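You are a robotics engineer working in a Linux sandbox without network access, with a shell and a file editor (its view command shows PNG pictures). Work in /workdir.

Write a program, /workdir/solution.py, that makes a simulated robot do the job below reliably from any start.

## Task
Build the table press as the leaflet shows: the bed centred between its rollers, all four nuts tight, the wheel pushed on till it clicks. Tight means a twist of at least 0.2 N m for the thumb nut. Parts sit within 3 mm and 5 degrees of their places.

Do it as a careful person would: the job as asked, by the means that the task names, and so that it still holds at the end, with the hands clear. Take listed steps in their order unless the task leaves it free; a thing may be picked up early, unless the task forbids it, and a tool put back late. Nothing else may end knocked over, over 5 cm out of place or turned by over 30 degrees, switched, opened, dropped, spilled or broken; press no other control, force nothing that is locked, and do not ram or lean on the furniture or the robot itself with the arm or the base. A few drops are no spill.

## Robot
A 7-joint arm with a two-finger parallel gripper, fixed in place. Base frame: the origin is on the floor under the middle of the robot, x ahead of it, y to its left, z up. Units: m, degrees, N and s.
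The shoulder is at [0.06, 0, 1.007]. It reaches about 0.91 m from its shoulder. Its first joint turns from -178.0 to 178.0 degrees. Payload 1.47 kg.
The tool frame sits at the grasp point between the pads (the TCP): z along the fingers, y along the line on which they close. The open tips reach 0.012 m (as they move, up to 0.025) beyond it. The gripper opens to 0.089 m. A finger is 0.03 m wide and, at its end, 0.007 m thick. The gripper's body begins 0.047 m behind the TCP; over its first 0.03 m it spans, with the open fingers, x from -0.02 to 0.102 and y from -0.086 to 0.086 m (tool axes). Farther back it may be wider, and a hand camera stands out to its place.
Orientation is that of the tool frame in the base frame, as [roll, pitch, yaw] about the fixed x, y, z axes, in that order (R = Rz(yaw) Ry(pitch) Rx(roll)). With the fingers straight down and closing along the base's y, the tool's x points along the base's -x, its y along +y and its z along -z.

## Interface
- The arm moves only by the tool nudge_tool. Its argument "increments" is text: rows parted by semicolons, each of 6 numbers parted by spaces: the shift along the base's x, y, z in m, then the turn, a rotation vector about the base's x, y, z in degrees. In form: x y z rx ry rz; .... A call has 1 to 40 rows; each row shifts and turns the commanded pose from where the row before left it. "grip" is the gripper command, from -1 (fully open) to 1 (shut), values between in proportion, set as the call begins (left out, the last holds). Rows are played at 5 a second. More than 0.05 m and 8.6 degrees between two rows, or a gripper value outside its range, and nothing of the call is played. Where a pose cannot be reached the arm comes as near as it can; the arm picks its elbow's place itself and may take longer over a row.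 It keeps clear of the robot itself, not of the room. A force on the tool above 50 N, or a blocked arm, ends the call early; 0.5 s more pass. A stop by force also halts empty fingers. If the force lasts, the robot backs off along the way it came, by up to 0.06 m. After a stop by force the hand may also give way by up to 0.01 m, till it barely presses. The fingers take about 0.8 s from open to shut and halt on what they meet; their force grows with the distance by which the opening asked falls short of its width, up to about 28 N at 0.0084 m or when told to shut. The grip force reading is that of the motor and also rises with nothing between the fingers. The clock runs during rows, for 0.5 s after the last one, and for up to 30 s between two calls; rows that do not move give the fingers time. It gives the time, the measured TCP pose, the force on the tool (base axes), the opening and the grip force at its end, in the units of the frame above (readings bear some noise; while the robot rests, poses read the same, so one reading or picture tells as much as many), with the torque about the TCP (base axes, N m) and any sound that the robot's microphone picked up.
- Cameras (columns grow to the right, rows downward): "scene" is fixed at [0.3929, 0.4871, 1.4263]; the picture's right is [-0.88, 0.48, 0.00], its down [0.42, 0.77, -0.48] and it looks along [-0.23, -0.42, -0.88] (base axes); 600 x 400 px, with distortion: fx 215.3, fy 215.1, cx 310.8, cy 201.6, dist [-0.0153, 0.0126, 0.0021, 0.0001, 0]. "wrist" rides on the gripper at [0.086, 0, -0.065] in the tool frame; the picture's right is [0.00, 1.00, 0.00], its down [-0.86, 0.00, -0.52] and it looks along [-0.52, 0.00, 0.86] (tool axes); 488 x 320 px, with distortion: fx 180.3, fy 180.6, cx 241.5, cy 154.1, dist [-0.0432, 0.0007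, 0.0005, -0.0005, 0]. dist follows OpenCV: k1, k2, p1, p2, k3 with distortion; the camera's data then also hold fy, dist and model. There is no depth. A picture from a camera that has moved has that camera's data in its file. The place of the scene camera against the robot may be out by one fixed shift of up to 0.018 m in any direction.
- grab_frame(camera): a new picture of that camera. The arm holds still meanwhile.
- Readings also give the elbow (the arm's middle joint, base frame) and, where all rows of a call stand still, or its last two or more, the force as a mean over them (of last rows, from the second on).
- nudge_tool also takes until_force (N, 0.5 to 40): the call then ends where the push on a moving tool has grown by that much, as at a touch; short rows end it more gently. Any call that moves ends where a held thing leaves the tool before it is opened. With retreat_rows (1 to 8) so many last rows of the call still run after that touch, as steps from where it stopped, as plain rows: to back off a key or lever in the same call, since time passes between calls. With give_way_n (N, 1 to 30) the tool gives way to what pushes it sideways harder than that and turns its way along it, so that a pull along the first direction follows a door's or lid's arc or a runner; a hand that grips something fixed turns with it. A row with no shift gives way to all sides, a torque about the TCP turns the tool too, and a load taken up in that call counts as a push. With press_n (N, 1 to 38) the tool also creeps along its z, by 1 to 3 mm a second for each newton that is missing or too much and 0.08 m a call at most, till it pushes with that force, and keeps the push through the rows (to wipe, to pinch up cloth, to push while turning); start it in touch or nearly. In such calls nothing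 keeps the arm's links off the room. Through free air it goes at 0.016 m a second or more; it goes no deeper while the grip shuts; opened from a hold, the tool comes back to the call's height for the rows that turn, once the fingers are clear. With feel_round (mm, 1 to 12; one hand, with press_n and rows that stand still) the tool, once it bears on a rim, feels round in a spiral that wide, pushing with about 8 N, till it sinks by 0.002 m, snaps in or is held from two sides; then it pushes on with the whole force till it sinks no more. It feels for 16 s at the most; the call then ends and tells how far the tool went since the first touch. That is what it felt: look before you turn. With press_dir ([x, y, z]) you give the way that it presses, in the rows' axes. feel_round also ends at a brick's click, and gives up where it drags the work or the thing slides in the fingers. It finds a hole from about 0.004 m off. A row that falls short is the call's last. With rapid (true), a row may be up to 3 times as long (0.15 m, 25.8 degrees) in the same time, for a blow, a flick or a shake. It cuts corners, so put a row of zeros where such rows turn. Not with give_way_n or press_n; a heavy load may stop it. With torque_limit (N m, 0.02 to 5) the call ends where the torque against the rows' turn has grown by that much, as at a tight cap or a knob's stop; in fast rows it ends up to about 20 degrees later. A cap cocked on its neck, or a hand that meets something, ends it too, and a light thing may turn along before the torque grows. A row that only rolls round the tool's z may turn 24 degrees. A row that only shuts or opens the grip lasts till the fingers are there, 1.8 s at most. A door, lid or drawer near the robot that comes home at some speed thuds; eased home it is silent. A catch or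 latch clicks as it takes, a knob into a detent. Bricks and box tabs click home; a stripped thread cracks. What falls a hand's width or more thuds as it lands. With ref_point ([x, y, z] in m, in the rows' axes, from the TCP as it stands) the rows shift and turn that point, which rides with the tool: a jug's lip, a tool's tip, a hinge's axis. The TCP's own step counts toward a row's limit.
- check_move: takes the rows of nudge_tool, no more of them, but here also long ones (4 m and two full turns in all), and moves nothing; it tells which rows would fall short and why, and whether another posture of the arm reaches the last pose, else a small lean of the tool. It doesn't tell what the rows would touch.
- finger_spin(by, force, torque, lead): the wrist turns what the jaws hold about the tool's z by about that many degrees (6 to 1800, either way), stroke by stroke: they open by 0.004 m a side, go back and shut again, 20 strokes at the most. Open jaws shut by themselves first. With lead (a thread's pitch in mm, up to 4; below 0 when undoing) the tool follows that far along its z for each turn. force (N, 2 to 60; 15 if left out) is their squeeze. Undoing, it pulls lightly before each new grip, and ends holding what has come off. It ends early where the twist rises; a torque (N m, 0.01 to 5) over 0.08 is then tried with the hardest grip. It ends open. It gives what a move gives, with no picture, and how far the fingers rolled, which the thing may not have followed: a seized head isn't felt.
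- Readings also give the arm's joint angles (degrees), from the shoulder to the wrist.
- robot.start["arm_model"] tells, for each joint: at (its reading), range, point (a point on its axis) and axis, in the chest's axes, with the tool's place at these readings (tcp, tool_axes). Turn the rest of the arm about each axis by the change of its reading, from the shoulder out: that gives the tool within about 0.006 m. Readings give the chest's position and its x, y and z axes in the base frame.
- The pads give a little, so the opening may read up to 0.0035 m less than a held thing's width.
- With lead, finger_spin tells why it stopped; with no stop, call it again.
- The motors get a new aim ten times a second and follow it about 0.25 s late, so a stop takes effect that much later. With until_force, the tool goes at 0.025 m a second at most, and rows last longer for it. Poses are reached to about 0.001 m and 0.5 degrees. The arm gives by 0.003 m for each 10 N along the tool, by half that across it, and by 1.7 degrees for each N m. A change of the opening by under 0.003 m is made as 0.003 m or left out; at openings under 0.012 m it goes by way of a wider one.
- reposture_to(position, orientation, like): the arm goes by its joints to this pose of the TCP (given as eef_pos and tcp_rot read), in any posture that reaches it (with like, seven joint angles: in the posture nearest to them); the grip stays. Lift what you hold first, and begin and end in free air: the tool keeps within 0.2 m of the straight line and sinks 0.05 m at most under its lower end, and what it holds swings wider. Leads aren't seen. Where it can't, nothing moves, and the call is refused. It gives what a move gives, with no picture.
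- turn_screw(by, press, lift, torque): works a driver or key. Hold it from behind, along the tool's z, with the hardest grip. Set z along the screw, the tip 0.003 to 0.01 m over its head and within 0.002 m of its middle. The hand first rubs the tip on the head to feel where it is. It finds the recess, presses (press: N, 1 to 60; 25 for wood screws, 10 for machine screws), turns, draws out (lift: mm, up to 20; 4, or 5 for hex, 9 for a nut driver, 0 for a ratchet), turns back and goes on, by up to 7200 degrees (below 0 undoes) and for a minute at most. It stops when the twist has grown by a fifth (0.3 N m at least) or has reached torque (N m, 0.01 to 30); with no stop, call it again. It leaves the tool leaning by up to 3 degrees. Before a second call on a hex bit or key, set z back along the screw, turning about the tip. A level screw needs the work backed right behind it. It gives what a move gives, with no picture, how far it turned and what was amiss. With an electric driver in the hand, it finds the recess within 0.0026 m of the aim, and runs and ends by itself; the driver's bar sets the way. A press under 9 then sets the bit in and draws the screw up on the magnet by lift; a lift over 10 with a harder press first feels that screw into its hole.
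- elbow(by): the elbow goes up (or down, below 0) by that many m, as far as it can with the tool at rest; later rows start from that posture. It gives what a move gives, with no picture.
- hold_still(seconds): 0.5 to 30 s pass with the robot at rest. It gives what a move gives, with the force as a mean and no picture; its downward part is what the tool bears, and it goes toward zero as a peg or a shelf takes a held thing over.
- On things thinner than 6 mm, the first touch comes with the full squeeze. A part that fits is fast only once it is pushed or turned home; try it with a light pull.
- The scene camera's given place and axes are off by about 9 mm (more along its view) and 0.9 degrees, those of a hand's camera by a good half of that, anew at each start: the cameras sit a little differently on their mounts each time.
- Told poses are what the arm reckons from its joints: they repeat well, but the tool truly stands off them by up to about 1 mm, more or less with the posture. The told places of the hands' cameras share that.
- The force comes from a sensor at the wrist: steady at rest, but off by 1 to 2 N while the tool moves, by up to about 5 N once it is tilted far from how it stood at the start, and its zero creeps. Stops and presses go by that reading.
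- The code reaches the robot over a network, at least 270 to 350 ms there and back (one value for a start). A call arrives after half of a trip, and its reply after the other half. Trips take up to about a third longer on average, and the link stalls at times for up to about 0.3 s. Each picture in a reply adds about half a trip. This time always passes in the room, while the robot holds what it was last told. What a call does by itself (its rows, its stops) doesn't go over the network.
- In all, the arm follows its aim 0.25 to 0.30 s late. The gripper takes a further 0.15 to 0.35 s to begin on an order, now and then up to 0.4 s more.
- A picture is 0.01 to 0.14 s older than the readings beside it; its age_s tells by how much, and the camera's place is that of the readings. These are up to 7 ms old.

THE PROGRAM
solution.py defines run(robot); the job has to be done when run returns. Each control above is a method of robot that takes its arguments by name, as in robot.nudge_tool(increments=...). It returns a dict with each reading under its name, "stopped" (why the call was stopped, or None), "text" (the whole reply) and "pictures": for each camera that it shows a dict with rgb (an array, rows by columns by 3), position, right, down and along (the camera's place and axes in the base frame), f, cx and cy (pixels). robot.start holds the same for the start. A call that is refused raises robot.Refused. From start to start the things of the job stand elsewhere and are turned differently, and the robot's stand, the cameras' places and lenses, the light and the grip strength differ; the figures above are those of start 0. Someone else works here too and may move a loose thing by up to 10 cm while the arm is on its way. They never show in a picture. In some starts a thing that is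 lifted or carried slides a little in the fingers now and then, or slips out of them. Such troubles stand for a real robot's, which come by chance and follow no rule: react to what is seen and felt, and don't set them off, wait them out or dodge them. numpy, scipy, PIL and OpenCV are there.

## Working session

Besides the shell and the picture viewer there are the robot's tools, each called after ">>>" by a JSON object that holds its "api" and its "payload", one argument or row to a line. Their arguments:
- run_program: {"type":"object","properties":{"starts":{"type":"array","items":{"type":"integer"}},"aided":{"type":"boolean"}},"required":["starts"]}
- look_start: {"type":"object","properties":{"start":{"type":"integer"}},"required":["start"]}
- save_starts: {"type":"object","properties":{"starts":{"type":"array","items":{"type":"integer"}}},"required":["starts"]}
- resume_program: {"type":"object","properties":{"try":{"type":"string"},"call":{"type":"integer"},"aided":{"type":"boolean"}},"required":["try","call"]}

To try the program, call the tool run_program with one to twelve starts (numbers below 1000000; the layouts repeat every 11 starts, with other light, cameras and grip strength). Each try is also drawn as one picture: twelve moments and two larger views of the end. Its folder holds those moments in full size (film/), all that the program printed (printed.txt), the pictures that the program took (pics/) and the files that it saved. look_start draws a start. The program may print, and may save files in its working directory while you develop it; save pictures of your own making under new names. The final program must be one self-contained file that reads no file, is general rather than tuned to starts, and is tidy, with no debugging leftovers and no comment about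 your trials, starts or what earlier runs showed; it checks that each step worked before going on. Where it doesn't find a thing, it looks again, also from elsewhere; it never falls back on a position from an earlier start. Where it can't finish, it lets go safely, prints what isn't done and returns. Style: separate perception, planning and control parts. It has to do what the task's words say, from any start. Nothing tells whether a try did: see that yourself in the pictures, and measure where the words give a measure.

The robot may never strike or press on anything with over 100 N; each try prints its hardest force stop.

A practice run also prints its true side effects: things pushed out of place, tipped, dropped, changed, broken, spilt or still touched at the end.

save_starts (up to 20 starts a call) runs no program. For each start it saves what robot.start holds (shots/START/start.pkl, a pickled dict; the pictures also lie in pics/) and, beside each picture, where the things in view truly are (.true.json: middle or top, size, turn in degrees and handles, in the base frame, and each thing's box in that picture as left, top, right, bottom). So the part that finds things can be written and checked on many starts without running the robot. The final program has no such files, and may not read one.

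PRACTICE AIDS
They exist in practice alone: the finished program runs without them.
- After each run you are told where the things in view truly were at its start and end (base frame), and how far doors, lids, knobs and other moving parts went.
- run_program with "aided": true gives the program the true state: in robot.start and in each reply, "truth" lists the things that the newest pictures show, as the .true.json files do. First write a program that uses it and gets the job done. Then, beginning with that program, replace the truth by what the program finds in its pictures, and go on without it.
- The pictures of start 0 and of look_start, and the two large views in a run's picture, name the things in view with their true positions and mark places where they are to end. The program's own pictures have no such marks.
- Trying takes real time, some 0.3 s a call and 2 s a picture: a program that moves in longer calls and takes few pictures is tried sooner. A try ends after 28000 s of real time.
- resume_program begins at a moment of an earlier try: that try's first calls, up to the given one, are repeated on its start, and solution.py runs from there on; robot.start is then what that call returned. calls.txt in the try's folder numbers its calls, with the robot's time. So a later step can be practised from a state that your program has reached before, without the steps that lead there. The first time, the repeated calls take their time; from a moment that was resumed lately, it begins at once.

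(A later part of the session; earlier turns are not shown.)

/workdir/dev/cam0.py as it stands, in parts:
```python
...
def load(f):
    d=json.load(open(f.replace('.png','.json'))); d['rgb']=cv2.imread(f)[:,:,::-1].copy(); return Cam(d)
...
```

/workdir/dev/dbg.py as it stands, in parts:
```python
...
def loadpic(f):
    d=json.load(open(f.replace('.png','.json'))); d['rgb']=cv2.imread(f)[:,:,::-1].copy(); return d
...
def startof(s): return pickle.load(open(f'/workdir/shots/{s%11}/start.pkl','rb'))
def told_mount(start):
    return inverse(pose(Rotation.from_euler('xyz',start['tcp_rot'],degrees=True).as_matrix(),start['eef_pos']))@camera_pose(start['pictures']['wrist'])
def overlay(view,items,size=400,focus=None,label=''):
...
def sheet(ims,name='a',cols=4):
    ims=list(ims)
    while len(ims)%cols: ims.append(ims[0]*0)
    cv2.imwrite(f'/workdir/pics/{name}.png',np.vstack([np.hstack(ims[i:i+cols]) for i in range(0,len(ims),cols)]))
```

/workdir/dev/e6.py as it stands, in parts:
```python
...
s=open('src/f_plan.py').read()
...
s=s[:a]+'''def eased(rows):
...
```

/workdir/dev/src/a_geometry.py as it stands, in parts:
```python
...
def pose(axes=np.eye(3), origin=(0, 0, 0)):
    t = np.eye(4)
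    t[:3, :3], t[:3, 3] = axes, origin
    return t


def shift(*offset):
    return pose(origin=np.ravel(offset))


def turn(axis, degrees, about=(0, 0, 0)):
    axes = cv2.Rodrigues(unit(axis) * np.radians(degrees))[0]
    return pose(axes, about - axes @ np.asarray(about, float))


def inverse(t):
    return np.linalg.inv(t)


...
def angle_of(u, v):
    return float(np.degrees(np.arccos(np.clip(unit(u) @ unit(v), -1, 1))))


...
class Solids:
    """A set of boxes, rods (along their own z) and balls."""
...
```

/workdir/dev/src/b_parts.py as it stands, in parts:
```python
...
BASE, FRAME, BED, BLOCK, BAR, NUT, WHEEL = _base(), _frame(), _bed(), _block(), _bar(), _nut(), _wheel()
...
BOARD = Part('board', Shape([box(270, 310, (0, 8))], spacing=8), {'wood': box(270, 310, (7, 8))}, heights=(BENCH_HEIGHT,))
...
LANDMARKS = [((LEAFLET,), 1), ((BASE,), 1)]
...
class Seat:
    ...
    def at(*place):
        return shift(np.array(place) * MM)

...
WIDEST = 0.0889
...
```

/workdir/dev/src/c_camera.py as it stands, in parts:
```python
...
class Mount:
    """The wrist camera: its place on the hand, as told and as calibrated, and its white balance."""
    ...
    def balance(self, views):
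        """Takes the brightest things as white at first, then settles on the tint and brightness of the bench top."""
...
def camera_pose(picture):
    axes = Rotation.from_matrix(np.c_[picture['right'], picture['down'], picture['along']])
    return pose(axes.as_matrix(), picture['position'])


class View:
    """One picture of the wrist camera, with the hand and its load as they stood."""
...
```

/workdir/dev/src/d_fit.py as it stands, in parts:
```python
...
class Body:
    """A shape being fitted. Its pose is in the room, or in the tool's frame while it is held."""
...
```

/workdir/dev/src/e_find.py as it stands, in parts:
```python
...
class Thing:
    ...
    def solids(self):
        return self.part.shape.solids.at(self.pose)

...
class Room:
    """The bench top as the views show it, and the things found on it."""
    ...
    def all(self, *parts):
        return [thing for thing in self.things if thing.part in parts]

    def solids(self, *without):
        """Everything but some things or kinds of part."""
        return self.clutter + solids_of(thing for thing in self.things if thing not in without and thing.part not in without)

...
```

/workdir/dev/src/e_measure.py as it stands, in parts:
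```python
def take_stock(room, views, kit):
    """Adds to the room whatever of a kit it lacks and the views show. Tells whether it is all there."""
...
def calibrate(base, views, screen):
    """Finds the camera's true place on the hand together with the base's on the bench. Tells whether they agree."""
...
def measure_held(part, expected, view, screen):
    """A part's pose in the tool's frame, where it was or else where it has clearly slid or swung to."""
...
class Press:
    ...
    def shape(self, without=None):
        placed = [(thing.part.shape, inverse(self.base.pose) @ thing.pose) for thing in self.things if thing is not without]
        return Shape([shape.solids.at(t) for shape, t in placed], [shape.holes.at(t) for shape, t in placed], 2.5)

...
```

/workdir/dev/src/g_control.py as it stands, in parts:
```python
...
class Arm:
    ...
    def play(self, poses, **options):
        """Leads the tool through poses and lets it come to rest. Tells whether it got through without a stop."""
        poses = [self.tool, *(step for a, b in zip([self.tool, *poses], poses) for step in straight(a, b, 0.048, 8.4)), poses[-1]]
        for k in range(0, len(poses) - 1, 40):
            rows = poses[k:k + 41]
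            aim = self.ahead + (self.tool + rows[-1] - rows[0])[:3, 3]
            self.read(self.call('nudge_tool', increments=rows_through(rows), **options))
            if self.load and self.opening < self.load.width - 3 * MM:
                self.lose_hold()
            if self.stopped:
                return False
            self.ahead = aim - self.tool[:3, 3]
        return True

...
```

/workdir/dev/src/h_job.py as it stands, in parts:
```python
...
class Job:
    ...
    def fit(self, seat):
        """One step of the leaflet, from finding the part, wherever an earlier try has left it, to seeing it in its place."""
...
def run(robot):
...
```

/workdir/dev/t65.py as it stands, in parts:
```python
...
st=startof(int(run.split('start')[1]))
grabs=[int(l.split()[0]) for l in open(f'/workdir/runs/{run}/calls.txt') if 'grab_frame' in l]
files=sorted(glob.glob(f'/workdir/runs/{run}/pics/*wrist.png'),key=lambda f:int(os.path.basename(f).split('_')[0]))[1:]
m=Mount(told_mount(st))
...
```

```bash
cd /workdir/dev; cat src/c_camera.py src/d_fit.py; head -50 ../runs/034_start57/calls.txt | awk '{print $1,$2,$4}' | sed 's/nudge_tool/n/;s/grab_frame/PIC/' | tr '\n' ';'
```

```text
# =============================================================================
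# 2. Perception
# =============================================================================


BENCH_TONE = np.array([-0.1, -0.13, 0.05])

# A colour is a range of brightness and a stretch of tints (log red/green, log green/blue) with a tolerance.
COLOURS = {
    'any': ((-9, 9), (-1, -1), (1, 1), 9),
    'bench': ((-0.7, 0.6), (-0.14, 0.045), (-0.11, 0.06), 0.03),
    'grey': ((-0.3, 0.4), (-0.04, -0.07), (-0.03, -0.055), 0.03),
    'black': ((-3.0, -0.45), (-0.03, -0.07), (0.02, -0.01), 0.045),
    'steel': ((-0.3, 1.5), (-0.04, -0.09), (0.02, 0.03), 0.035),
    'felt': ((0.35, 1.5), (-0.01, 0.015), (0.04, 0.08), 0.03),
    'white': ((0.25, 1.5), (0.0, -0.02), (0.01, 0.01), 0.04),
    'wood': ((-0.6, 0.8), (0.12, 0.19), (0.16, 0.26), 0.05),
    'label': ((-0.8, 0.9), (0.06, 0.12), (0.3, 0.8), 0.07),
    'brown': ((-0.8, 0.7), (0.09, -0.04), (0.4, 0.12), 0.04),
    'brass': ((-1.3, 1.0), (0.16, 0.5), (0.27, 0.95), 0.08),
    'green': ((-1.3, 0.6), (-0.42, 0.22), (-0.62, 0.32), 0.08),
    'red': ((-1.2, 0.6), (0.75, 0.08), (1.15, 0.18), 0.14),
}


class Mount:
    """The wrist camera: its place on the hand, as told and as calibrated, and its white balance."""

    def __init__(self, told):
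        self.told, self.place = told, told.copy()
        self.neutral = np.zeros(3)

    def balance(self, views):
        """Takes the brightest things as white at first, then settles on the tint and brightness of the bench top."""
        tones = np.concatenate([view.tones[:view.size[1] // 2:3, ::3].reshape(-1, 3) for view in views])
        high, top = np.percentile(tones[:, 0], [95, 99.5])
        self.neutral = np.median(tones[(tones[:, 0] > high) & (tones[:, 0] < top)], axis=0)
        for tolerance in (0.06, 0.04, 0.03):
            bench = tones[np.linalg.norm((tones - self.neutral - BENCH_TONE)[:, 1:], axis=1) < tolerance]
            if len(bench) > 500:
                self.neutral = np.median(bench, axis=0) - BENCH_TONE


def camera_pose(picture):
    axes = Rotation.from_matrix(np.c_[picture['right'], picture['down'], picture['along']])
    return pose(axes.as_matrix(), picture['position'])


class View:
    """One picture of the wrist camera, with the hand and its load as they stood."""

    def __init__(self, picture, mount, position, opening, load=Solids()):
        self.mount = mount
        self.tool = pose((camera_pose(picture) @ inverse(mount.told))[:3, :3], position)
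        self.hand, self.load = hand_in_view(opening).at(self.tool), load.at(self.tool)
        self.focal = np.array([picture['f'], picture['fy']])
        self.centre = np.array([picture['cx'], picture['cy']])
        self.distortion = np.array(picture['dist'], float)
        self.rgb = np.asarray(picture['rgb'], np.float32)
        self.size = np.array(self.rgb.shape[1::-1])
        tone = cv2.GaussianBlur(self.rgb, (0, 0), 0.6)
        red, green, blue = np.moveaxis(np.log(tone + 40), -1, 0)
        self.contrast = np.dstack([(red + 2 * green + blue) / 4, 1.5 * (red - green), green - blue])
        red, green, blue = np.moveaxis(np.log(tone + 8), -1, 0)
        self.tones = np.dstack([(red + green + blue) / 3, red - green, green - blue])
        self._fields = {}

    def likeness(self, colour, pixels):
        """How well (0 to 1) some pixels match a colour."""
        (dark, bright), start, end, tolerance = COLOURS[colour]
        tones = sample(self.tones, pixels) - self.mount.neutral
        tint, stretch = tones[..., 1:] - start, np.subtract(end, start)
        off = tint - np.clip(tint @ stretch / (stretch @ stretch), 0, 1)[..., None] * stretch
        shade = tones[..., 0] - np.clip(tones[..., 0], dark, bright)
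        return np.exp(-0.5 * ((off * off).sum(-1) / tolerance ** 2 + (shade / 0.12) ** 2))

    def past_hand(self, pixels):
        """Which pixels lie in the picture and look past the fingers."""
        if 'hand' not in self._fields:
            grid = np.stack(np.meshgrid(*(np.arange(0, n + 4, 4) for n in self.size)), -1)
            hidden = (self.hand + self.load).grown(2 * MM).hide(self.eye + 0.3 * self.rays(grid), self.eye)
            self._fields['hand'] = hidden.reshape(grid.shape[:2]).astype(np.float32)
        return self.inside(pixels) & (sample(self._fields['hand'], pixels / 4) < 0.1)

    def edge_field(self, blur):
        """Edge directions as doubled angles, so that clutter cancels out, smeared by `blur` pixels."""
        if 0 not in self._fields:
            gx, gy = (cv2.Sobel(self.contrast, -1, k, 1 - k, scale=1 / 8) for k in (1, 0))
            doubled = np.dstack([(gx * gx - gy * gy).sum(-1), 2 * (gx * gy).sum(-1)])
            self._fields[0] = doubled / (np.linalg.norm(doubled, axis=-1, keepdims=True) + 0.035 ** 2)
        level = max(1, round(blur))
        if level not in self._fields:
            self._fields[level] = cv2.GaussianBlur(self._fields[0], (0, 0), 0.8 * level) * (1 + 0.25 * level)
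        return self._fields[level]

    @property
    def camera(self):
        return self.tool @ self.mount.place

    @property
    def eye(self):
        return self.camera[:3, 3]

    def project(self, points):
        local = carry(inverse(self.camera), points)
        flat = local[..., :2] / np.maximum(local[..., 2:], 1e-4)
        x, y = flat[..., 0], flat[..., 1]
        k1, k2, p1, p2, _ = self.distortion
        r2 = np.minimum(x * x + y * y, 4)
        bent = flat * (1 + k1 * r2 + k2 * r2 * r2)[..., None]
        bent += np.stack([2 * p1 * x * y + p2 * (r2 + 2 * np.minimum(x * x, 4)),
                          2 * p2 * x * y + p1 * (r2 + 2 * np.minimum(y * y, 4))], -1).clip(-0.05, 0.05)
        return bent * self.focal + self.centre

    def rays(self, pixels):
        matrix = np.array([[self.focal[0], 0, self.centre[0]], [0, self.focal[1], self.centre[1]], [0, 0, 1]])
        flat = cv2.undistortPoints(np.array(pixels, float).reshape(-1, 1, 2), matrix, self.distortion)[:, 0]
        return unit(np.c_[flat, np.ones(len(flat))]) @ self.camera[:3, :3].T

    def inside(self, pixels, margin=3):
        return ((pixels >= margin) & (pixels <= self.size - 1 - margin)).all(-1)


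def sample(image, pixels):
    """The image's values at any array of (column, row) places."""
    flat = np.asarray(pixels, np.float32).reshape(-1, 2)
    padded = np.resize(flat, (len(flat) // 1024 + 1, 1024, 2))
    values = cv2.remap(image, padded[..., 0], padded[..., 1], cv2.INTER_LINEAR, borderMode=cv2.BORDER_REPLICATE)
    return values.reshape(-1, *image.shape[2:])[:len(flat)].reshape(pixels.shape[:-1] + image.shape[2:])


def edges_across(view, pixels, normals, reach):
    """The three strongest edges across each line element: offsets in pixels, and strengths."""
    steps = np.arange(-reach - 1, reach + 1.01, 0.5)
    places = pixels[:, None] + steps[:, None] * normals[:, None]
    along = normals[:, None, ::-1] * [-1, 1]
    left, middle, right = (sample(view.contrast, places + k * along) for k in (-1, 0, 1))
    profile = (left + middle + right) / 3
    across = np.linalg.norm(profile[:, 2:] - profile[:, :-2], axis=-1)
    slanted = np.linalg.norm(right - left, axis=-1)[:, 1:-1] / 2
    before, here, after = across[:, :-2], across[:, 1:-1], across[:, 2:]
    strength = np.where((here > before) & (here >= after), np.maximum(here - slanted[:, 1:-1], 0), 0)
    offset = steps[2:-2] + 0.25 * (after - before) / np.maximum(2 * here - before - after, 1e-9)
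    best = np.argsort(-strength, axis=1)[:, :3]
    return np.take_along_axis(offset, best, 1).clip(-reach, reach), np.take_along_axis(strength, best, 1)


# ---- fitting shapes to edges ----

@dataclass(eq=False)
class Body:
    """A shape being fitted. Its pose is in the room, or in the tool's frame while it is held."""
    shape: Shape
    pose: np.ndarray
    play: tuple = (10, 10, 10, 20, 20, 20)      # how far it may be off: mm and degrees, in those same axes
    held: bool = False
    support: float = 0.0                        # the share of its outline that the pictures show
    count: int = 0                              # of so many outline points in view

    def __post_init__(self):
        self.expected = self.pose.copy()

    def pose_in(self, view):
        return view.tool @ self.pose if self.held else self.pose

    def pull(self):
        """Normal equations that hold it near the expected pose; what is held swivels about the fingertips."""
        pivot = carry(inverse(self.expected), PADS) if self.held else self.shape.middle
        return pull_towards(self.pose, self.expected, self.play, self.shape.middle, pivot, self.expected[:3, :3])


def visible_lines(shape, where, view, screen, margin):
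    """A shape's edge points that a view shows: places, pixels, normals in the picture, outline flags."""
    points, along, outline, _ = shape.seen_lines(carry(inverse(where), view.eye))
    points, along = carry(where, points), along @ where[:3, :3].T
    pixels = view.project(points)
    keep = np.flatnonzero(view.inside(pixels, margin))
    lifted = points[keep] + unit(view.eye - points[keep]) * 0.8 * MM
    keep = keep[~(screen + view.hand).hide(lifted, view.eye)]
    slope = view.project(points[keep] + along[keep] * 1e-5) - pixels[keep]
    return points[keep], pixels[keep], unit(slope)[:, ::-1] * [1, -1], outline[keep]


def pixel_gradient(view, points):
    """How the pixels of points change with their places: n x 2 x 3."""
    moved = view.project(points[:, None] + np.vstack([np.zeros(3), np.eye(3) * 1e-6]))
    return np.swapaxes(moved[:, 1:] - moved[:, :1], 1, 2) / 1e-6


class EdgeMatch:
    """Edge points of one body in one view, each with the picture's edges that lie near it."""

    def __init__(self, body, view, screen, reach):
        self.body, self.view, where = body, view, body.pose_in(view)
        points, self.pixels, self.normals, self.outline = visible_lines(body.shape, where, view, screen, reach + 2)
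        self.local = carry(inverse(where), points)
        self.offsets, strengths = edges_across(view, self.pixels, self.normals, reach)
        self.trust = np.clip((strengths - 0.012) / 0.04, 0, 1) * (0.7 + 0.3 * np.minimum(strengths / 0.15, 1))

    def misses(self, tolerance):
        """For each point, how far the likeliest edge is off (pixels) and how much that counts."""
        points = carry(self.body.pose_in(self.view), self.local)
        moved = ((self.view.project(points) - self.pixels) * self.normals).sum(1)
        miss = self.offsets - moved[:, None]
        weight = self.trust / (1 + (miss / tolerance) ** 2) ** 2
        rows, best = np.arange(len(miss)), weight.argmax(1)
        return points, miss[rows, best], weight[rows, best]

    def equations(self, tolerance):
        """Normal equations over the body's motion and the mount's, each in its own axes."""
        points, miss, weight = self.misses(tolerance)
        weight = weight * np.where(self.outline, 1, 0.5) / max(1.0, tolerance / 2) ** 2
        gradient = np.einsum('ni,nij->nj', self.normals, pixel_gradient(self.view, points))
        where, camera = self.body.pose_in(self.view), self.view.camera
        lever = points - carry(where, self.body.shape.middle)
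        rows = np.c_[gradient @ where[:3, :3], np.cross(lever, gradient) @ where[:3, :3],
                     -gradient @ camera[:3, :3], -np.cross(points - camera[:3, 3], gradient) @ camera[:3, :3],
                     gradient, miss]
        full = rows.T @ (rows * weight[:, None])
        sight = carry(where, self.body.shape.middle) - camera[:3, 3]
        size_error = 0.3 * np.linalg.norm(sight) / (self.view.focal[0] * self.body.shape.radius)
        doubt = np.eye(3) * (0.02 * MM if self.body.held else 0.25 * MM) ** 2 + np.outer(sight, sight) * size_error ** 2
        own = slice(12, 15)         # each view has an error of its own, from the arm and from blur
        full -= full[:, own] @ np.linalg.solve(full[own, own] + np.linalg.inv(doubt), full[own])
        return full[:12, :12], full[:12, -1]


def pull_towards(current, expected, play, middle=np.zeros(3), pivot=np.zeros(3), axes=np.eye(3)):
    """Normal equations, over a motion about the middle, for a play that is given at a pivot and in other axes."""
    back = inverse(current) @ expected
    effect = np.block([[axes, -axes @ np.cross(np.eye(3), pivot - middle)], [np.zeros((3, 3)), axes]])
    weight = effect.T @ np.diag(1 / np.r_[np.array(play[:3]) * MM, np.radians(play[3:])] ** 2) @ effect
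    return weight, weight @ np.r_[carry(back, middle) - middle, rotation_vector(back)]


def fit(bodies, views, screen=Solids(), reaches=(6, 4, 2.5), calibrate=False):
    """Moves the bodies, and the camera on its mount if asked, till their edges meet the pictures'."""
    mount, size = views[0].mount, 6 * len(bodies) + 6
    for reach in reaches:
        matches = []
        for (k, body), view in itertools.product(enumerate(bodies), views):
            others = joined(other.shape.solids.at(other.pose_in(view)) for other in bodies if other is not body)
            matches.append((k, EdgeMatch(body, view, screen + others + (Solids() if body.held else view.load), reach)))
        for tolerance in reach * np.array([0.7, 0.55, 0.4, 0.33]):
            lhs, rhs = np.zeros((size, size)), np.zeros(size)
            for k, match in matches:
                index = np.r_[6 * k:6 * k + 6, size - 6:size]
                a, b = match.equations(tolerance)
                lhs[np.ix_(index, index)] += a
                rhs[index] += b
            pulls = [body.pull() for body in bodies] + [pull_towards(mount.place, mount.told, (4, 4, 8, 0.4, 0.4, 0.4))]
            for k, (a, b) in enumerate(pulls):
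                lhs[6 * k:6 * k + 6, 6 * k:6 * k + 6] += a
                rhs[6 * k:6 * k + 6] += b
            free = size if calibrate else size - 6
            steps = np.linalg.solve(lhs[:free, :free], rhs[:free]).reshape(-1, 6)
            for body, step in zip(bodies, steps):
                body.pose = body.pose @ twist(step, body.shape.middle)
            if calibrate:
                mount.place = mount.place @ twist(steps[-1])
    for body in bodies:
        hits = np.concatenate([m.misses(1.6)[2][m.outline] for _, m in matches if m.body is body])
        body.count, body.support = len(hits), float(hits.sum() / (len(hits) + 8))
    return bodies


# ---- searching for a part's pose ----

def lying_poses(part, ups=None):
    """Every way in which a part can lie, with its middle over the origin and its underside at height zero."""
    poses = []
    for up in ups or part.ups:
        lying = aligning(up, Z) @ shift(-part.shape.middle)
        lying = shift(0, 0, part.shape.solids.at(lying).extent(-Z)) @ lying
        period = 360 // sum(angle_of(t[:3, :3] @ up, up) < 1 for t in part.alike)
        if part.round_about is not None and abs(part.round_about @ up) > 0.9:
            period = 1
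        poses += [turn(Z, yaw) @ lying for yaw in np.arange(0, period, 7.5)]
    return poses


def outline_scores(shape, where, offsets, views, screen, tolerance, held=False):
    """How well edges in the views run along the shape's outline, for each of many shifts of one pose."""
    total, weight = np.zeros(len(offsets)), 15.0
    for view in views:
        points, pixels, normals, outline = visible_lines(shape, where, view, screen if held else screen + view.load, 2)
        keep = np.flatnonzero(outline)
        keep = keep[::len(keep) // 90 + 1]
        if len(keep):
            blur = tolerance * view.focal[0] / np.linalg.norm(points.mean(0) - view.eye)
            places = pixels[keep] + np.einsum('nij,oj->oni', pixel_gradient(view, points[keep]), offsets)
            nx, ny = normals[keep].T
            total += (sample(view.edge_field(blur), places) * np.c_[nx * nx - ny * ny, 2 * nx * ny]).sum((1, 2))
            weight += len(keep)
    return total / weight


def fineness(part):
    """How far an edge may be off and still count in a search."""
    return max(0.055 * part.shape.radius, 1.2 * MM)


def best_outlined(part, poses, offsets, views, screen, keep):
    """Those few of some poses, each shifted by the best of some offsets, that the views' edges speak for most."""
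    scores = [outline_scores(part.shape, where, offsets, views, screen, fineness(part)) for where in poses]
    order = sorted(range(len(poses)), key=lambda k: -scores[k].max())
    return distinct(part, (shift(offsets[scores[k].argmax()]) @ poses[k] for k in order), keep, 20)


def search(part, views, spot, window, screen, ups, keep):
    """The likeliest poses of a part that lies level on the bench or a board, within `window` of a spot."""
    steps = spread(window + fineness(part), max(1.2 * fineness(part), window / 12))
    offsets = np.array([(x, y, h - part.heights[0]) for x in steps for y in steps for h in part.heights])
    poses = [shift(spot[0], spot[1], part.heights[0]) @ lying for lying in lying_poses(part, ups)]
    return best_outlined(part, poses, offsets, views, screen, keep)


def distinct(part, poses, count, degrees):
    """The first few poses that differ from each other by some angle, or by a shift of the same size."""
    arms = part.shape.radius * (np.eye(3) if part.round_about is None else part.round_about[None])
    marks, kept, taken = part.shape.middle + np.vstack([arms, -arms]), [], np.zeros((0, 2 * len(arms), 3))
    for where in poses:
        if (np.linalg.norm(taken - carry(where, marks), axis=-1).max(1) > np.radians(degrees) * part.shape.radius).all():
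            kept.append(where)
            taken = np.concatenate([taken, [carry(where @ t, marks) for t in part.alike]])
        if len(kept) == count:
            break
    return kept


def nearest_alike(part, where, wanted):
    """The same placing of a part, described by the pose that is nearest to the wanted one."""
    options = [where @ t for t in part.alike]
    if part.round_about is not None:
        options = [pose((aligning(wanted[:3, :3] @ part.round_about, t[:3, :3] @ part.round_about) @ wanted)[:3, :3], t[:3, 3])
                   for t in options]
    return min(options, key=lambda t: angle(t, wanted))


def mismatch(part, where, wanted):
    """How far (m, degrees) a part is from a pose."""
    where = nearest_alike(part, where, wanted)
    return float(np.linalg.norm(carry(where, part.shape.middle) - carry(wanted, part.shape.middle))), angle(where, wanted)
1 3.9 reposture_to;2 5.4 n;3 5.8 PIC;4 9.0 n;5 9.4 PIC;6 12.6 n;7 13.0 PIC;8 16.1 n;9 16.5 PIC;10 19.8 n;11 20.3 PIC;12 24.1 n;13 24.5 PIC;14 28.3 n;15 28.7 PIC;16 32.5 n;17 32.9 PIC;18 36.7 n;19 37.1 PIC;20 52.5 n;21 56.3 n;22 56.6 PIC;23 61.1 n;24 61.5 PIC;25 66.8 n;26 67.2 PIC;27 69.5 n;28 75.1 n;29 76.6 n;30 77.0 PIC;31 79.0 n;32 85.8 n;33 90.0 n;34 90.4 PIC;35 94.0 n;36 94.3 PIC;37 126.3 n;38 131.8 n;39 135.4 n;40 135.8 PIC;41 142.7 n;42 143.2 PIC;43 146.3 n;44 146.7 PIC;45 152.0 n;46 159.1 n;47 159.5 PIC;48 161.7 n;49 165.8 n;50 168.0 n;
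```

```bash
cd /workdir/dev; cat > fin.py <<'EOF'
from env import *
class Fin:
    """A run of a final build: pictures by call number, with the mount calibrated anew."""
    def __init__(s,run):
        s.run=run; st=startof(int(run.split('start')[1]))
        s.calls=[l.split() for l in open(f'/workdir/runs/{run}/calls.txt')]
        s.grabs=[int(l[0]) for l in s.calls if l[-1]=='grab_frame']
        s.files=sorted(glob.glob(f'/workdir/runs/{run}/pics/*wrist.png'),key=lambda f:int(os.path.basename(f).split('_')[0]))[1:]
        s.mount=m=Mount(told_mount(st)); f=f'/workdir/dev/fin_{run}.pkl'
        if os.path.exists(f): m.place,m.neutral,base=pickle.load(open(f,'rb'))
        else:
            V=[s.view(c) for c in s.grabs[:9]]; m.balance(V); K=Room(V); take_stock(K,V,LANDMARKS); b=K.all(BASE)[0]
            print('calibrated',calibrate(b,[s.view(c) for c in s.grabs[9:15]],K.solids(b,BOARD))); base=b.pose
            pickle.dump((m.place,m.neutral,base),open(f,'wb'))
        s.base=base
    def view(s,c,w=WIDEST,load=Solids()):
        p=loadpic(s.files[s.grabs.index(c)]); return View(p,s.mount,(camera_pose(p)@inverse(s.mount.told))[:3,3],w,load)
EOF
cat > t66.py <<'EOF'
from fin import *
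R=Fin(sys.argv[1]); print((inverse(R.mount.told)@R.mount.place)[:3,3]*1e3, R.base[:3,3])
exp=shift(0,0,0.0275)@turn(X,180); ims=[]
for c in map(int,sys.argv[2].split(',')):
    v=R.view(c,0.0245,NUT.shape.solids.at(exp))
    a=fit([Body(NUT.shape,exp,(0.45,0.3,0.45,0.6,0.45*NUT.shape.radius/0.025,0.6),True)],[v],Solids(),(5,3,2.5))[0]
    b=measure_held(NUT,exp,v,Solids())
    print(c,'as expected',(a.pose[:3,3]*1e3).round(1),'%.2f'%a.support,a.count,' chosen',(b.pose[:3,3]*1e3).round(1),'%.1f deg'%angle_of(b.pose[:3,2],-Z),'%.2f'%b.support)
    ims.append(overlay(v,[(NUT.shape,v.tool@a.pose)],300,label=f'{c} exp')); ims.append(overlay(v,[(NUT.shape,v.tool@b.pose)],300,label=f'{c} chosen'))
sheet(ims,cols=4)
EOF
python3 t66.py 034_start57 519,523,525,617,620,622,743,745
```

```text
calibrated True
[ -0.6395  -2.4871 -11.1752] [0.5171 0.4256 0.74  ]
519 as expected [-0.1 -0.1 27.5] 0.63 65  chosen [-0.1 -0.1 27.5] 0.1 deg 0.63
523 as expected [ 0.1  0.  27.8] 0.53 65  chosen [-3.7 -0.2 31.6] 0.3 deg 0.72
525 as expected [ 0.3 -0.  27.9] 0.51 65  chosen [ 0.3 -0.  27.9] 0.0 deg 0.51
617 as expected [-0.  -0.1 27.6] 0.66 65  chosen [-0.  -0.1 27.6] 0.1 deg 0.66
620 as expected [ 0.2 -0.  27.9] 0.55 65  chosen [-5.6 -0.3 33.6] 1.7 deg 0.77
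622 as expected [ 0.3 -0.1 28. ] 0.58 65  chosen [ 0.3 -0.1 28. ] 0.1 deg 0.58
743 as expected [-0.7 -0.1 26.9] 0.56 65  chosen [-5.9 -0.3 31.4] 1.1 deg 0.77
745 as expected [-0.7 -0.1 27. ] 0.56 65  chosen [-5.9 -0.3 31.4] 1.5 deg 0.72
```

View /workdir/pics/a.png

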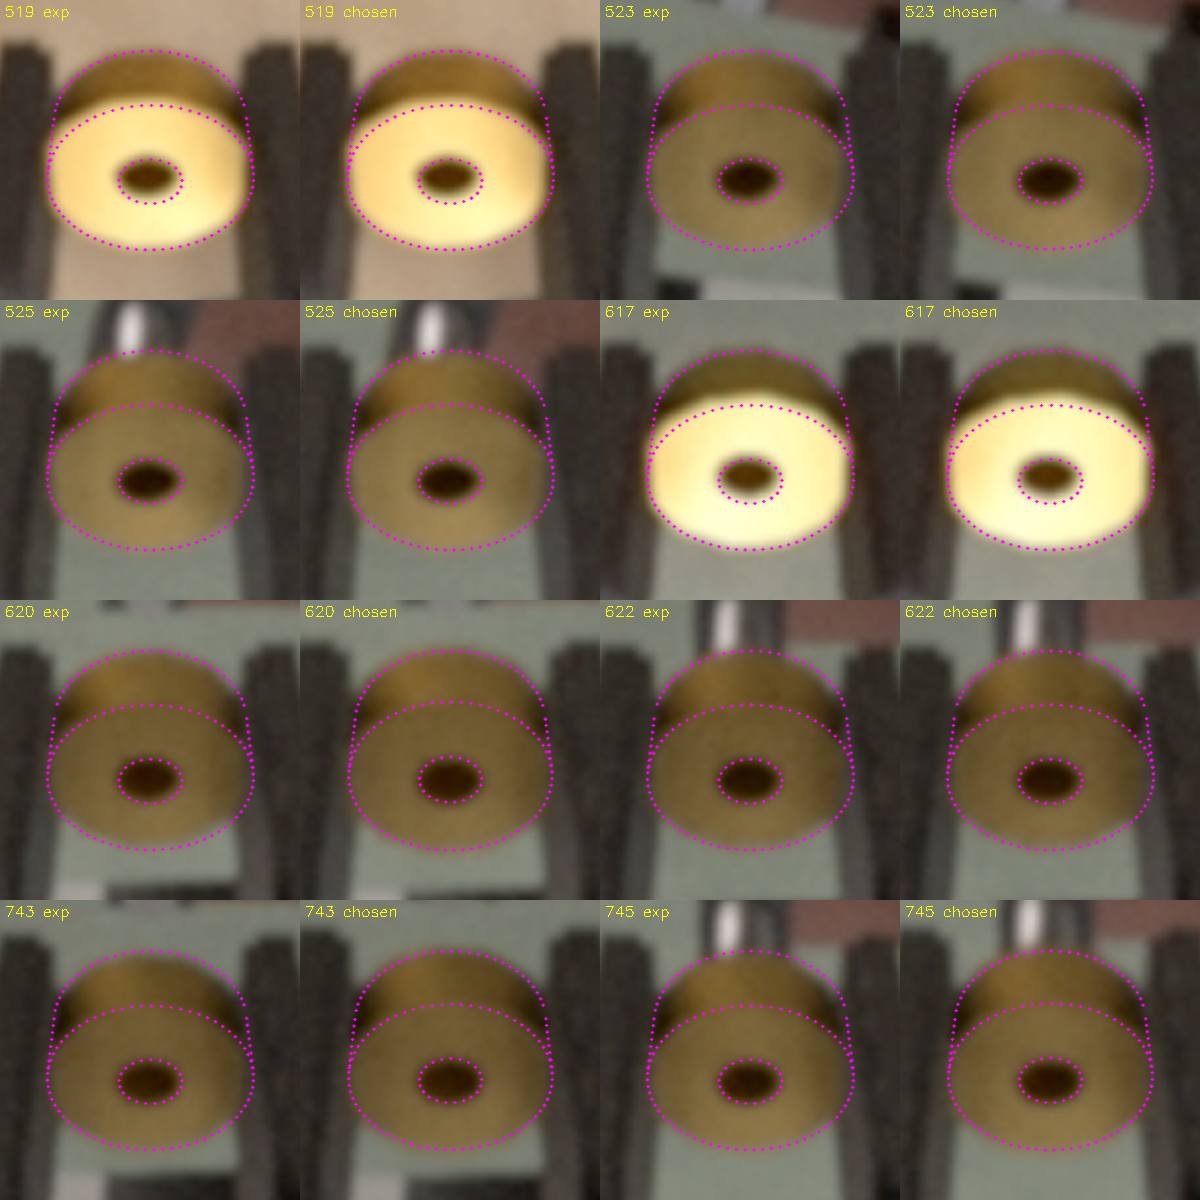

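```bash
cd /workdir/dev; cat hooks.py | head -150; ls ../runs/*/views.pkl | wc -l; ls ../runs/*/views.pkl | cut -d/ -f3 | tr '\n' ' '
```

```text
# ---- DEV HOOKS ----
import pickle, time, traceback, json, os
np.set_printoptions(precision=2, suppress=True, linewidth=200)
CFG = json.load(open('/workdir/dev/cfg.json'))
LOGF = open('log.txt', 'w'); NCALL = [0]; VIEWS = []; T0 = time.time(); JOB = [None]; CPU0 = time.process_time()
ALLP = [LEAFLET, BASE, BOARD, BED, FRAME, WHEEL, FELTED_ROLLER, BARE_ROLLER, BAR, NUT, BLOCK]
def L(*a): print('[%d]' % NCALL[0], *a, file=LOGF, flush=True)
def dpose(a, b):
    return np.r_[(b[:3, 3] - a[:3, 3]) @ a[:3, :3] * 1e3, np.degrees(rotation_vector(a[:3, :3].T @ b[:3, :3]))].round(2)
TRUTH = []
def truth_of(t):
    c = [x for x in TRUTH if x['name'].split()[-1] == t.part.name.split()[-1] and 'centre' in x]
    if not c: return ''
    x = min(c, key=lambda x: np.linalg.norm(x['centre'] - t.middle))
    return 'TRUE d%s tilt %s' % (((x['centre'] - t.middle) * 1e3).round().astype(int), x.get('tilt'))
class Spy:
    def __init__(s, r): s.r, s.start, s.Refused = r, r.start, r.Refused
    def __getattr__(s, n):
        def f(**k):
            out = getattr(s.r, n)(**k); NCALL[0] += 1
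            if n == 'grab_frame' and out.get('truth'): TRUTH[:] = out['truth']
            if n != 'grab_frame':
                rows = k.get('increments', '').count(';') + 1
                extra = [l for l in out['text'].split('\n') if not l.startswith(('time', 'eef_pos', 'tcp_rot', 'wrist_force', 'moment', 'gripper_', 'joint', 'elbow', 'chest'))]
                L('  .', n[:5], rows, {a: (round(b, 3) if isinstance(b, float) else b) for a, b in k.items() if a not in ('increments', 'position', 'orientation', 'like')}, 't%.0f' % out['time'],
                  (np.array(out['eef_pos']) * 1e3).round(1), 'F', np.array(out['wrist_force']), 'M', np.array(out['moment']), 'w%.1f' % (out['gripper_width'] * 1e3), 'j3 %.0f j7 %.0f' % (out['joint angles'][2], out['joint angles'][6]), ' | '.join(extra))
            return out
        return f
def wrap_(owner, name, after=None, before=None):
    g = globals(); f = getattr(owner, name) if owner else g[name]
    def w(*a, **k):
        pre = before(*a, **k) if before else None
        r = f(*a, **k)
        if after: after(r, pre, *a, **k)
        return r
    setattr(owner, name, w) if owner else g.__setitem__(name, w)
def things_(room): return [(ALLP.index(t.part), t.pose.copy(), t.score) for t in room.things]
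def onpic(v, pre, arm):
    v.index = len(VIEWS); j = JOB[0]
    VIEWS.append(dict(call=NCALL[0], pos=arm.tool[:3, 3].copy(), opening=arm.opening, load=arm.load and (ALLP.index(arm.load.thing.part), arm.load.pose.copy()),
                      mount=(arm.mount.told, arm.mount.place.copy(), arm.mount.neutral), things=j.room and things_(j.room)))
wrap_(Arm, 'picture', onpic)
def ix(views): return 'v' + ','.join(str(v.index) for v in views)
EVENTS = []
def ev(kind, views, items): EVENTS.append((kind, [v.index for v in views], [(ALLP.index(p), T.copy()) for p, T in items]))
wrap_(None, 'recognise', lambda r, pre, t, vs, room, *a: (L('recognise', t.part.name, r, ix(vs), 'score %.2f' % (t.score - 1), 'at', t.middle * 1e3, 'up', t.pose[2, :3], 'moved', (t.middle - pre) * 1e3, truth_of(t)), ev('rec', vs, [(t.part, t.pose)])), lambda t, *a: t.middle)
wrap_(None, 'still_there', lambda r, pre, t, v, room: (L('still_there', ix([v]), None if r is None else dpose(t.pose, r)), ev('still', [v], [(t.part, t.pose if r is None else r)])))
wrap_(None, 'measure_held', lambda r, pre, p, e, v, scr: (L('held', ix([v]), 'sup %.2f n %d' % (r.support, r.count), 'SLID' if r.play[0] > 1 else '', 'd', (carry(r.pose, p.shape.middle) - carry(e, p.shape.middle)) * 1e3, np.degrees(rotation_vector(r.pose[:3, :3] @ e[:3, :3].T))), ev('held', [v], [(p, v.tool @ r.pose)])))
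wrap_(Press, 'follow', lambda r, pre, p, vs, room, *a: (L('follow', ix(vs), r, dpose(pre, p.base.pose), 'z %.1f' % (p.base.pose[2, 3] * 1e3)), ev('follow', vs, [(t.part, t.pose) for t in p.things])), lambda p, *a: p.base.pose.copy())
def rel_(p, seat): return (carry(inverse(p.base.pose), p.fitted[seat].middle) - carry(seat.place, seat.part.shape.middle)) * 1e3
wrap_(Press, 'refine', lambda r, pre, p, seat, vs, room, play: (L('refine', seat.part.name, ix(vs), 'sup %.2f' % r, 'off', pre, '->', rel_(p, seat), 'ang %.1f' % p.misfit(seat)[2]), ev('refine', vs, [(seat.part, p.fitted[seat].pose)])), lambda p, seat, *a: rel_(p, seat))
wrap_(None, 'calibrate', lambda r, pre, b, vs, s: L('calibrate', r, ix(vs), dpose(vs[0].mount.told, vs[0].mount.place), b.pose[:3, 3] * 1e3, heading(b.pose[:3, 0])))
wrap_(None, 'take_stock', lambda r, pre, room, vs, kit: L('stock', r, ' | '.join('%s %.2f %s' % (t.part.name.split()[-1], t.score, (t.middle[:2] * 1e3).round().astype(int)) for t in room.things)))
def onplan(r, pre, arm, room, thing, *a):
    t, final = r
    L('plan', thing.part.name, 'final' if final else 'STAGED', t and 'cost %.1f w%.0f tip %s lean %.0f/%.0f' % (t.cost, t.hold.width * 1e3, (carry(t.grasp, [0, 0, tip_reach(t.hold.width)]) * 1e3).round(), *[angle_of((T @ t.grasp)[:3, 2], -Z) for T in (t.source, t.target)]), '%.1fs' % (time.time() - pre))
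wrap_(None, 'plan_fetch', onplan, lambda *a: time.time())
wrap_(Arm, 'feel_for_gap', lambda r, pre, arm, way, sh: L('FELT', r, 'after', (NCALL[0] - pre[1]) // 2, 'taps; shift in tool', dpose(pre[0], arm.tool)[:3]), lambda arm, *a: (arm.tool, NCALL[0]))
wrap_(Arm, 'give_way', before=lambda *a: L('BINDS'))
wrap_(Job, 'slide_in', lambda r, pre, j, seat, goal, *a: L('slid in', r, seat.part.name, 'end off goal (base axes)', (j.arm.tool[:3, 3] - goal[:3, 3]) @ j.press.base.pose[:3, :3] * 1e3, 'ang %.1f' % angle(goal, j.arm.tool)))
wrap_(Job, 'search_for', lambda r, pre, j, p: L('SEARCHED', p.name, '->', r.part.name, r.middle * 1e3, 'up', r.pose[2, :3], 'score %.2f' % (r.score - 1), truth_of(r)))
wrap_(None, 'sightings', lambda r, pre, p, vs, spot, rad, room: L('sightings', ix(vs[-5:]), spot * 1e3, rad, ' | '.join('%.2f %s' % (t.score, (t.middle * 1e3).round().astype(int)) for t in r[:5])))
def _free(j):
    e = __import__('sys').exc_info()[1]
    if not isinstance(e, Setback): L('Error', traceback.format_exc())
wrap_(Job, 'free_hand', before=_free)
_si = Setback.__init__
def _init(self, *a): L('SETBACK', *a); _si(self, *a)
Setback.__init__ = _init
class Halt(BaseException): pass
class Skip(BaseException): pass
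def snap(j, step, seat=None):
    if seat is None: return L('=== ' + step.__name__)
    k = SEATS.index(seat); L('=== seat', k, seat.part.name, 'real %.0fs cpu %.0fs' % (time.time() - T0, time.process_time() - CPU0))
    if j.arm.load is None and not os.path.exists('state%d.pkl' % k):
        m, K = j.arm.mount, j.arm.model
        pickle.dump(dict(call=NCALL[0], mount=vars(m), model=vars(K), room=(j.room.cells, j.room.bare, vars(j.room.clutter)), things=things_(j.room),
                         fitted={SEATS.index(s): j.room.things.index(t) for s, t in j.press.fitted.items()}), open('state%d.pkl' % k, 'wb'))
    if k >= CFG.get('stop', 99): raise Halt()
    if CFG.get('skipnuts') and seat.part is NUT: raise Skip()
wrap_(Job, 'persist', before=snap)
wrap_(Job, 'secure', lambda r, pre, j, seat, g: L('SEATED', seat.part.name, rel_(j.press, seat).round(1), 'ang %.1f' % j.press.misfit(seat)[2]))
wrap_(Job, 'centre_bed', before=lambda j, t: L('NOTE bed', rel_(j.press, BED_SEAT).round(1)))
wrap_(None, 'plan_elbow_room', lambda r, pre, a, room, p, *x: r and L('NOTE drag', dpose(p.base.pose, r[-1])))
wrap_(None, 'plan_shove', lambda r, pre, a, room, t: L('NOTE shove', t.part.name, r and ((r[1] * 1e3).round(), 'lean %.0f' % angle_of(r[0][:3, 2], -Z))))
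wrap_(Press, 'find_again', lambda r, pre, p, vs, room: L('NOTE find_again', r, ix(vs), dpose(pre, p.base.pose)), lambda p, *a: p.base.pose.copy())
wrap_(None, 'plan_carry', lambda r, pre, *a: L('carry', len(r[0])) if r else L('NOTE carried high'))
def _build(self):
    if self.press is None: self.persist(self.survey)
    for seat in SEATS[len(self.done):]: self.persist(self.fit, seat); self.done.append(seat)
    self.persist(self.finish)
Job.build = _build
DROP = dict(pending=False, budget=None, rng=None)
if CFG.get('drops'):
    TRIES = 6
    def _arm_drop(legs, pre, *a):
        if DROP['pending'] and legs and JOB[0].arm.load:
            DROP['budget'] = DROP['rng'].uniform(0.55 if JOB[0].arm.load.thing.part in (BLOCK, BAR, NUT, WHEEL) else 0.03, 0.99) * sum(distance(p, q) for leg in legs for p, q in zip(leg, leg[1:])); DROP['pending'] = False
    wrap_(None, 'plan_route', _arm_drop); wrap_(None, 'plan_carry', _arm_drop)
    _play = Arm.play
    def play(self, poses, **o):
        if DROP['budget'] is None or not self.load: return _play(self, poses, **o)
        cum = np.cumsum([distance(p, q) for p, q in zip([self.tool, *poses], poses)])
        if cum[-1] < DROP['budget']:
            DROP['budget'] -= cum[-1]; return _play(self, poses, **o)
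        k = int(np.argmax(cum >= DROP['budget'])); DROP['budget'] = None
        if k: _play(self, poses[:k])
        rest = [self.tool, *poses[k:k + 3]]; rest = [rest[0], *(s for p, q in zip(rest, rest[1:]) for s in straight(p, q, 0.048, 8.4))]
        L('NOTE DROP', self.load.thing.part.name, 'at', (self.load.thing.middle * 1e3).round(), 'in base', (carry(inverse(JOB[0].press.base.pose), self.load.thing.middle) * 1e3).round())
        self.read(self.call('nudge_tool', increments=rows_through(rest), grip=1 - 2 * min(self.load.width + 0.007, WIDEST) / WIDEST))
        self.read(self.call('nudge_tool', increments='0 0 0 0 0 0', grip=1))
        if self.opening < self.load.width - 3 * MM: self.lose_hold()
        return _play(self, list(poses[k + 2:]) or list(poses[-1:]), **o)
    Arm.play = play
    def tighten(self, seat):
        self.arm.spin(400); self.let_go(); self.press.fitted[seat].pose = self.press.target(seat); self.sound(seat)
    Job.tighten = tighten
    _home = Press.is_home
    Press.is_home = lambda p, seat: seat.part is NUT or _home(p, seat)
    def build(self):
        DROP['rng'] = np.random.default_rng(CFG['drops'] + int(abs(self.arm.angles).sum() * 1000))
        if self.press is None: self.persist(self.survey)
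        for seat in SEATS[len(self.done):]:
            k = SEATS.index(seat)
            if any(c not in self.press.fitted for c in seat.carriers): continue
            DROP['pending'], DROP['budget'] = DROP['rng'].random() < CFG.get('odds', {}).get(str(k), 1), None
            try: self.persist(self.fit, seat); self.done.append(seat)
            except Setback: L('NOTE GAVE UP', k, seat.part.name); print('GAVE UP', k); self.press.fitted.pop(seat, None); self.arm.dropped = None
        DROP['pending'] = False
        if BED_SEAT in self.press.fitted: self.persist(self.finish)
    Job.build = build
def restore(robot, f):
    s = pickle.load(open(f, 'rb')); NCALL[0] = s['call']
    a = Arm.__new__(Arm); a.robot, a.load, a.dropped, a.clicked, a.shut = robot, None, None, False, False
    a.model = Kinematics.__new__(Kinematics); vars(a.model).update(s['model']); a.model.limits[0] = np.minimum(a.model.limits[0], MAST_BEARING); a.mount = Mount(np.eye(4)); vars(a.mount).update(s['mount'])
    a.read(robot.start if 'eef_pos' in robot.start else robot.hold_still(seconds=0.5))
    keep = Arm.__init__; Arm.__init__ = lambda self, r: vars(self).update(vars(a)); j = Job(robot); Arm.__init__ = keep
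    j.room = Room.__new__(Room); j.room.cells, j.room.bare, cl = s['room']; j.room.clutter = Solids(**cl) if isinstance(cl, dict) else Solids(); j.room.inland = inland(j.room.bare); j.room.things = [Thing(ALLP[k], T, c) for k, T, c in s['things']]
    j.press = Press(j.room.all(BASE)[0]); j.press.fitted = {SEATS[k]: j.room.things[i] for k, i in s['fitted'].items()}; j.done = list(j.press.fitted)
    return j
def run(robot):
    robot = Spy(robot)
    j = JOB[0] = restore(robot, CFG['resume']) if CFG.get('resume') else Job(robot)
    try:
        if CFG.get('exec'): exec(open(CFG['exec']).read(), dict(globals(), j=j, arm=j.arm, robot=robot))
        else:
            try: j.build()
            except Skip: j.done = SEATS[:13]; j.build()
65
013_start0 014_start0 015_start0 016_start0 017_start0 018_start0 019_start1 019_start3 019_start4 019_start5 019_start6 019_start7 019_start8 019_start9 020_start0 022_start22 022_start23 022_start24 022_start25 022_start28 022_start32 023_start0 023_start1 023_start24 023_start3 023_start4 023_start5 023_start6 023_start7 024_start10 024_start2 024_start22 024_start23 024_start25 024_start28 024_start8 024_start9 025_start11 025_start12 025_start13 025_start14 025_start15 025_start16 025_start17 025_start18 026_start19 026_start20 026_start21 026_start26 026_start33 026_start34 026_start35 026_start36 029_start9 030_start0 030_start1 030_start10 030_start3 030_start4 030_start5 030_start7 030_start8 033_start29 033_start40 033_start47 
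```

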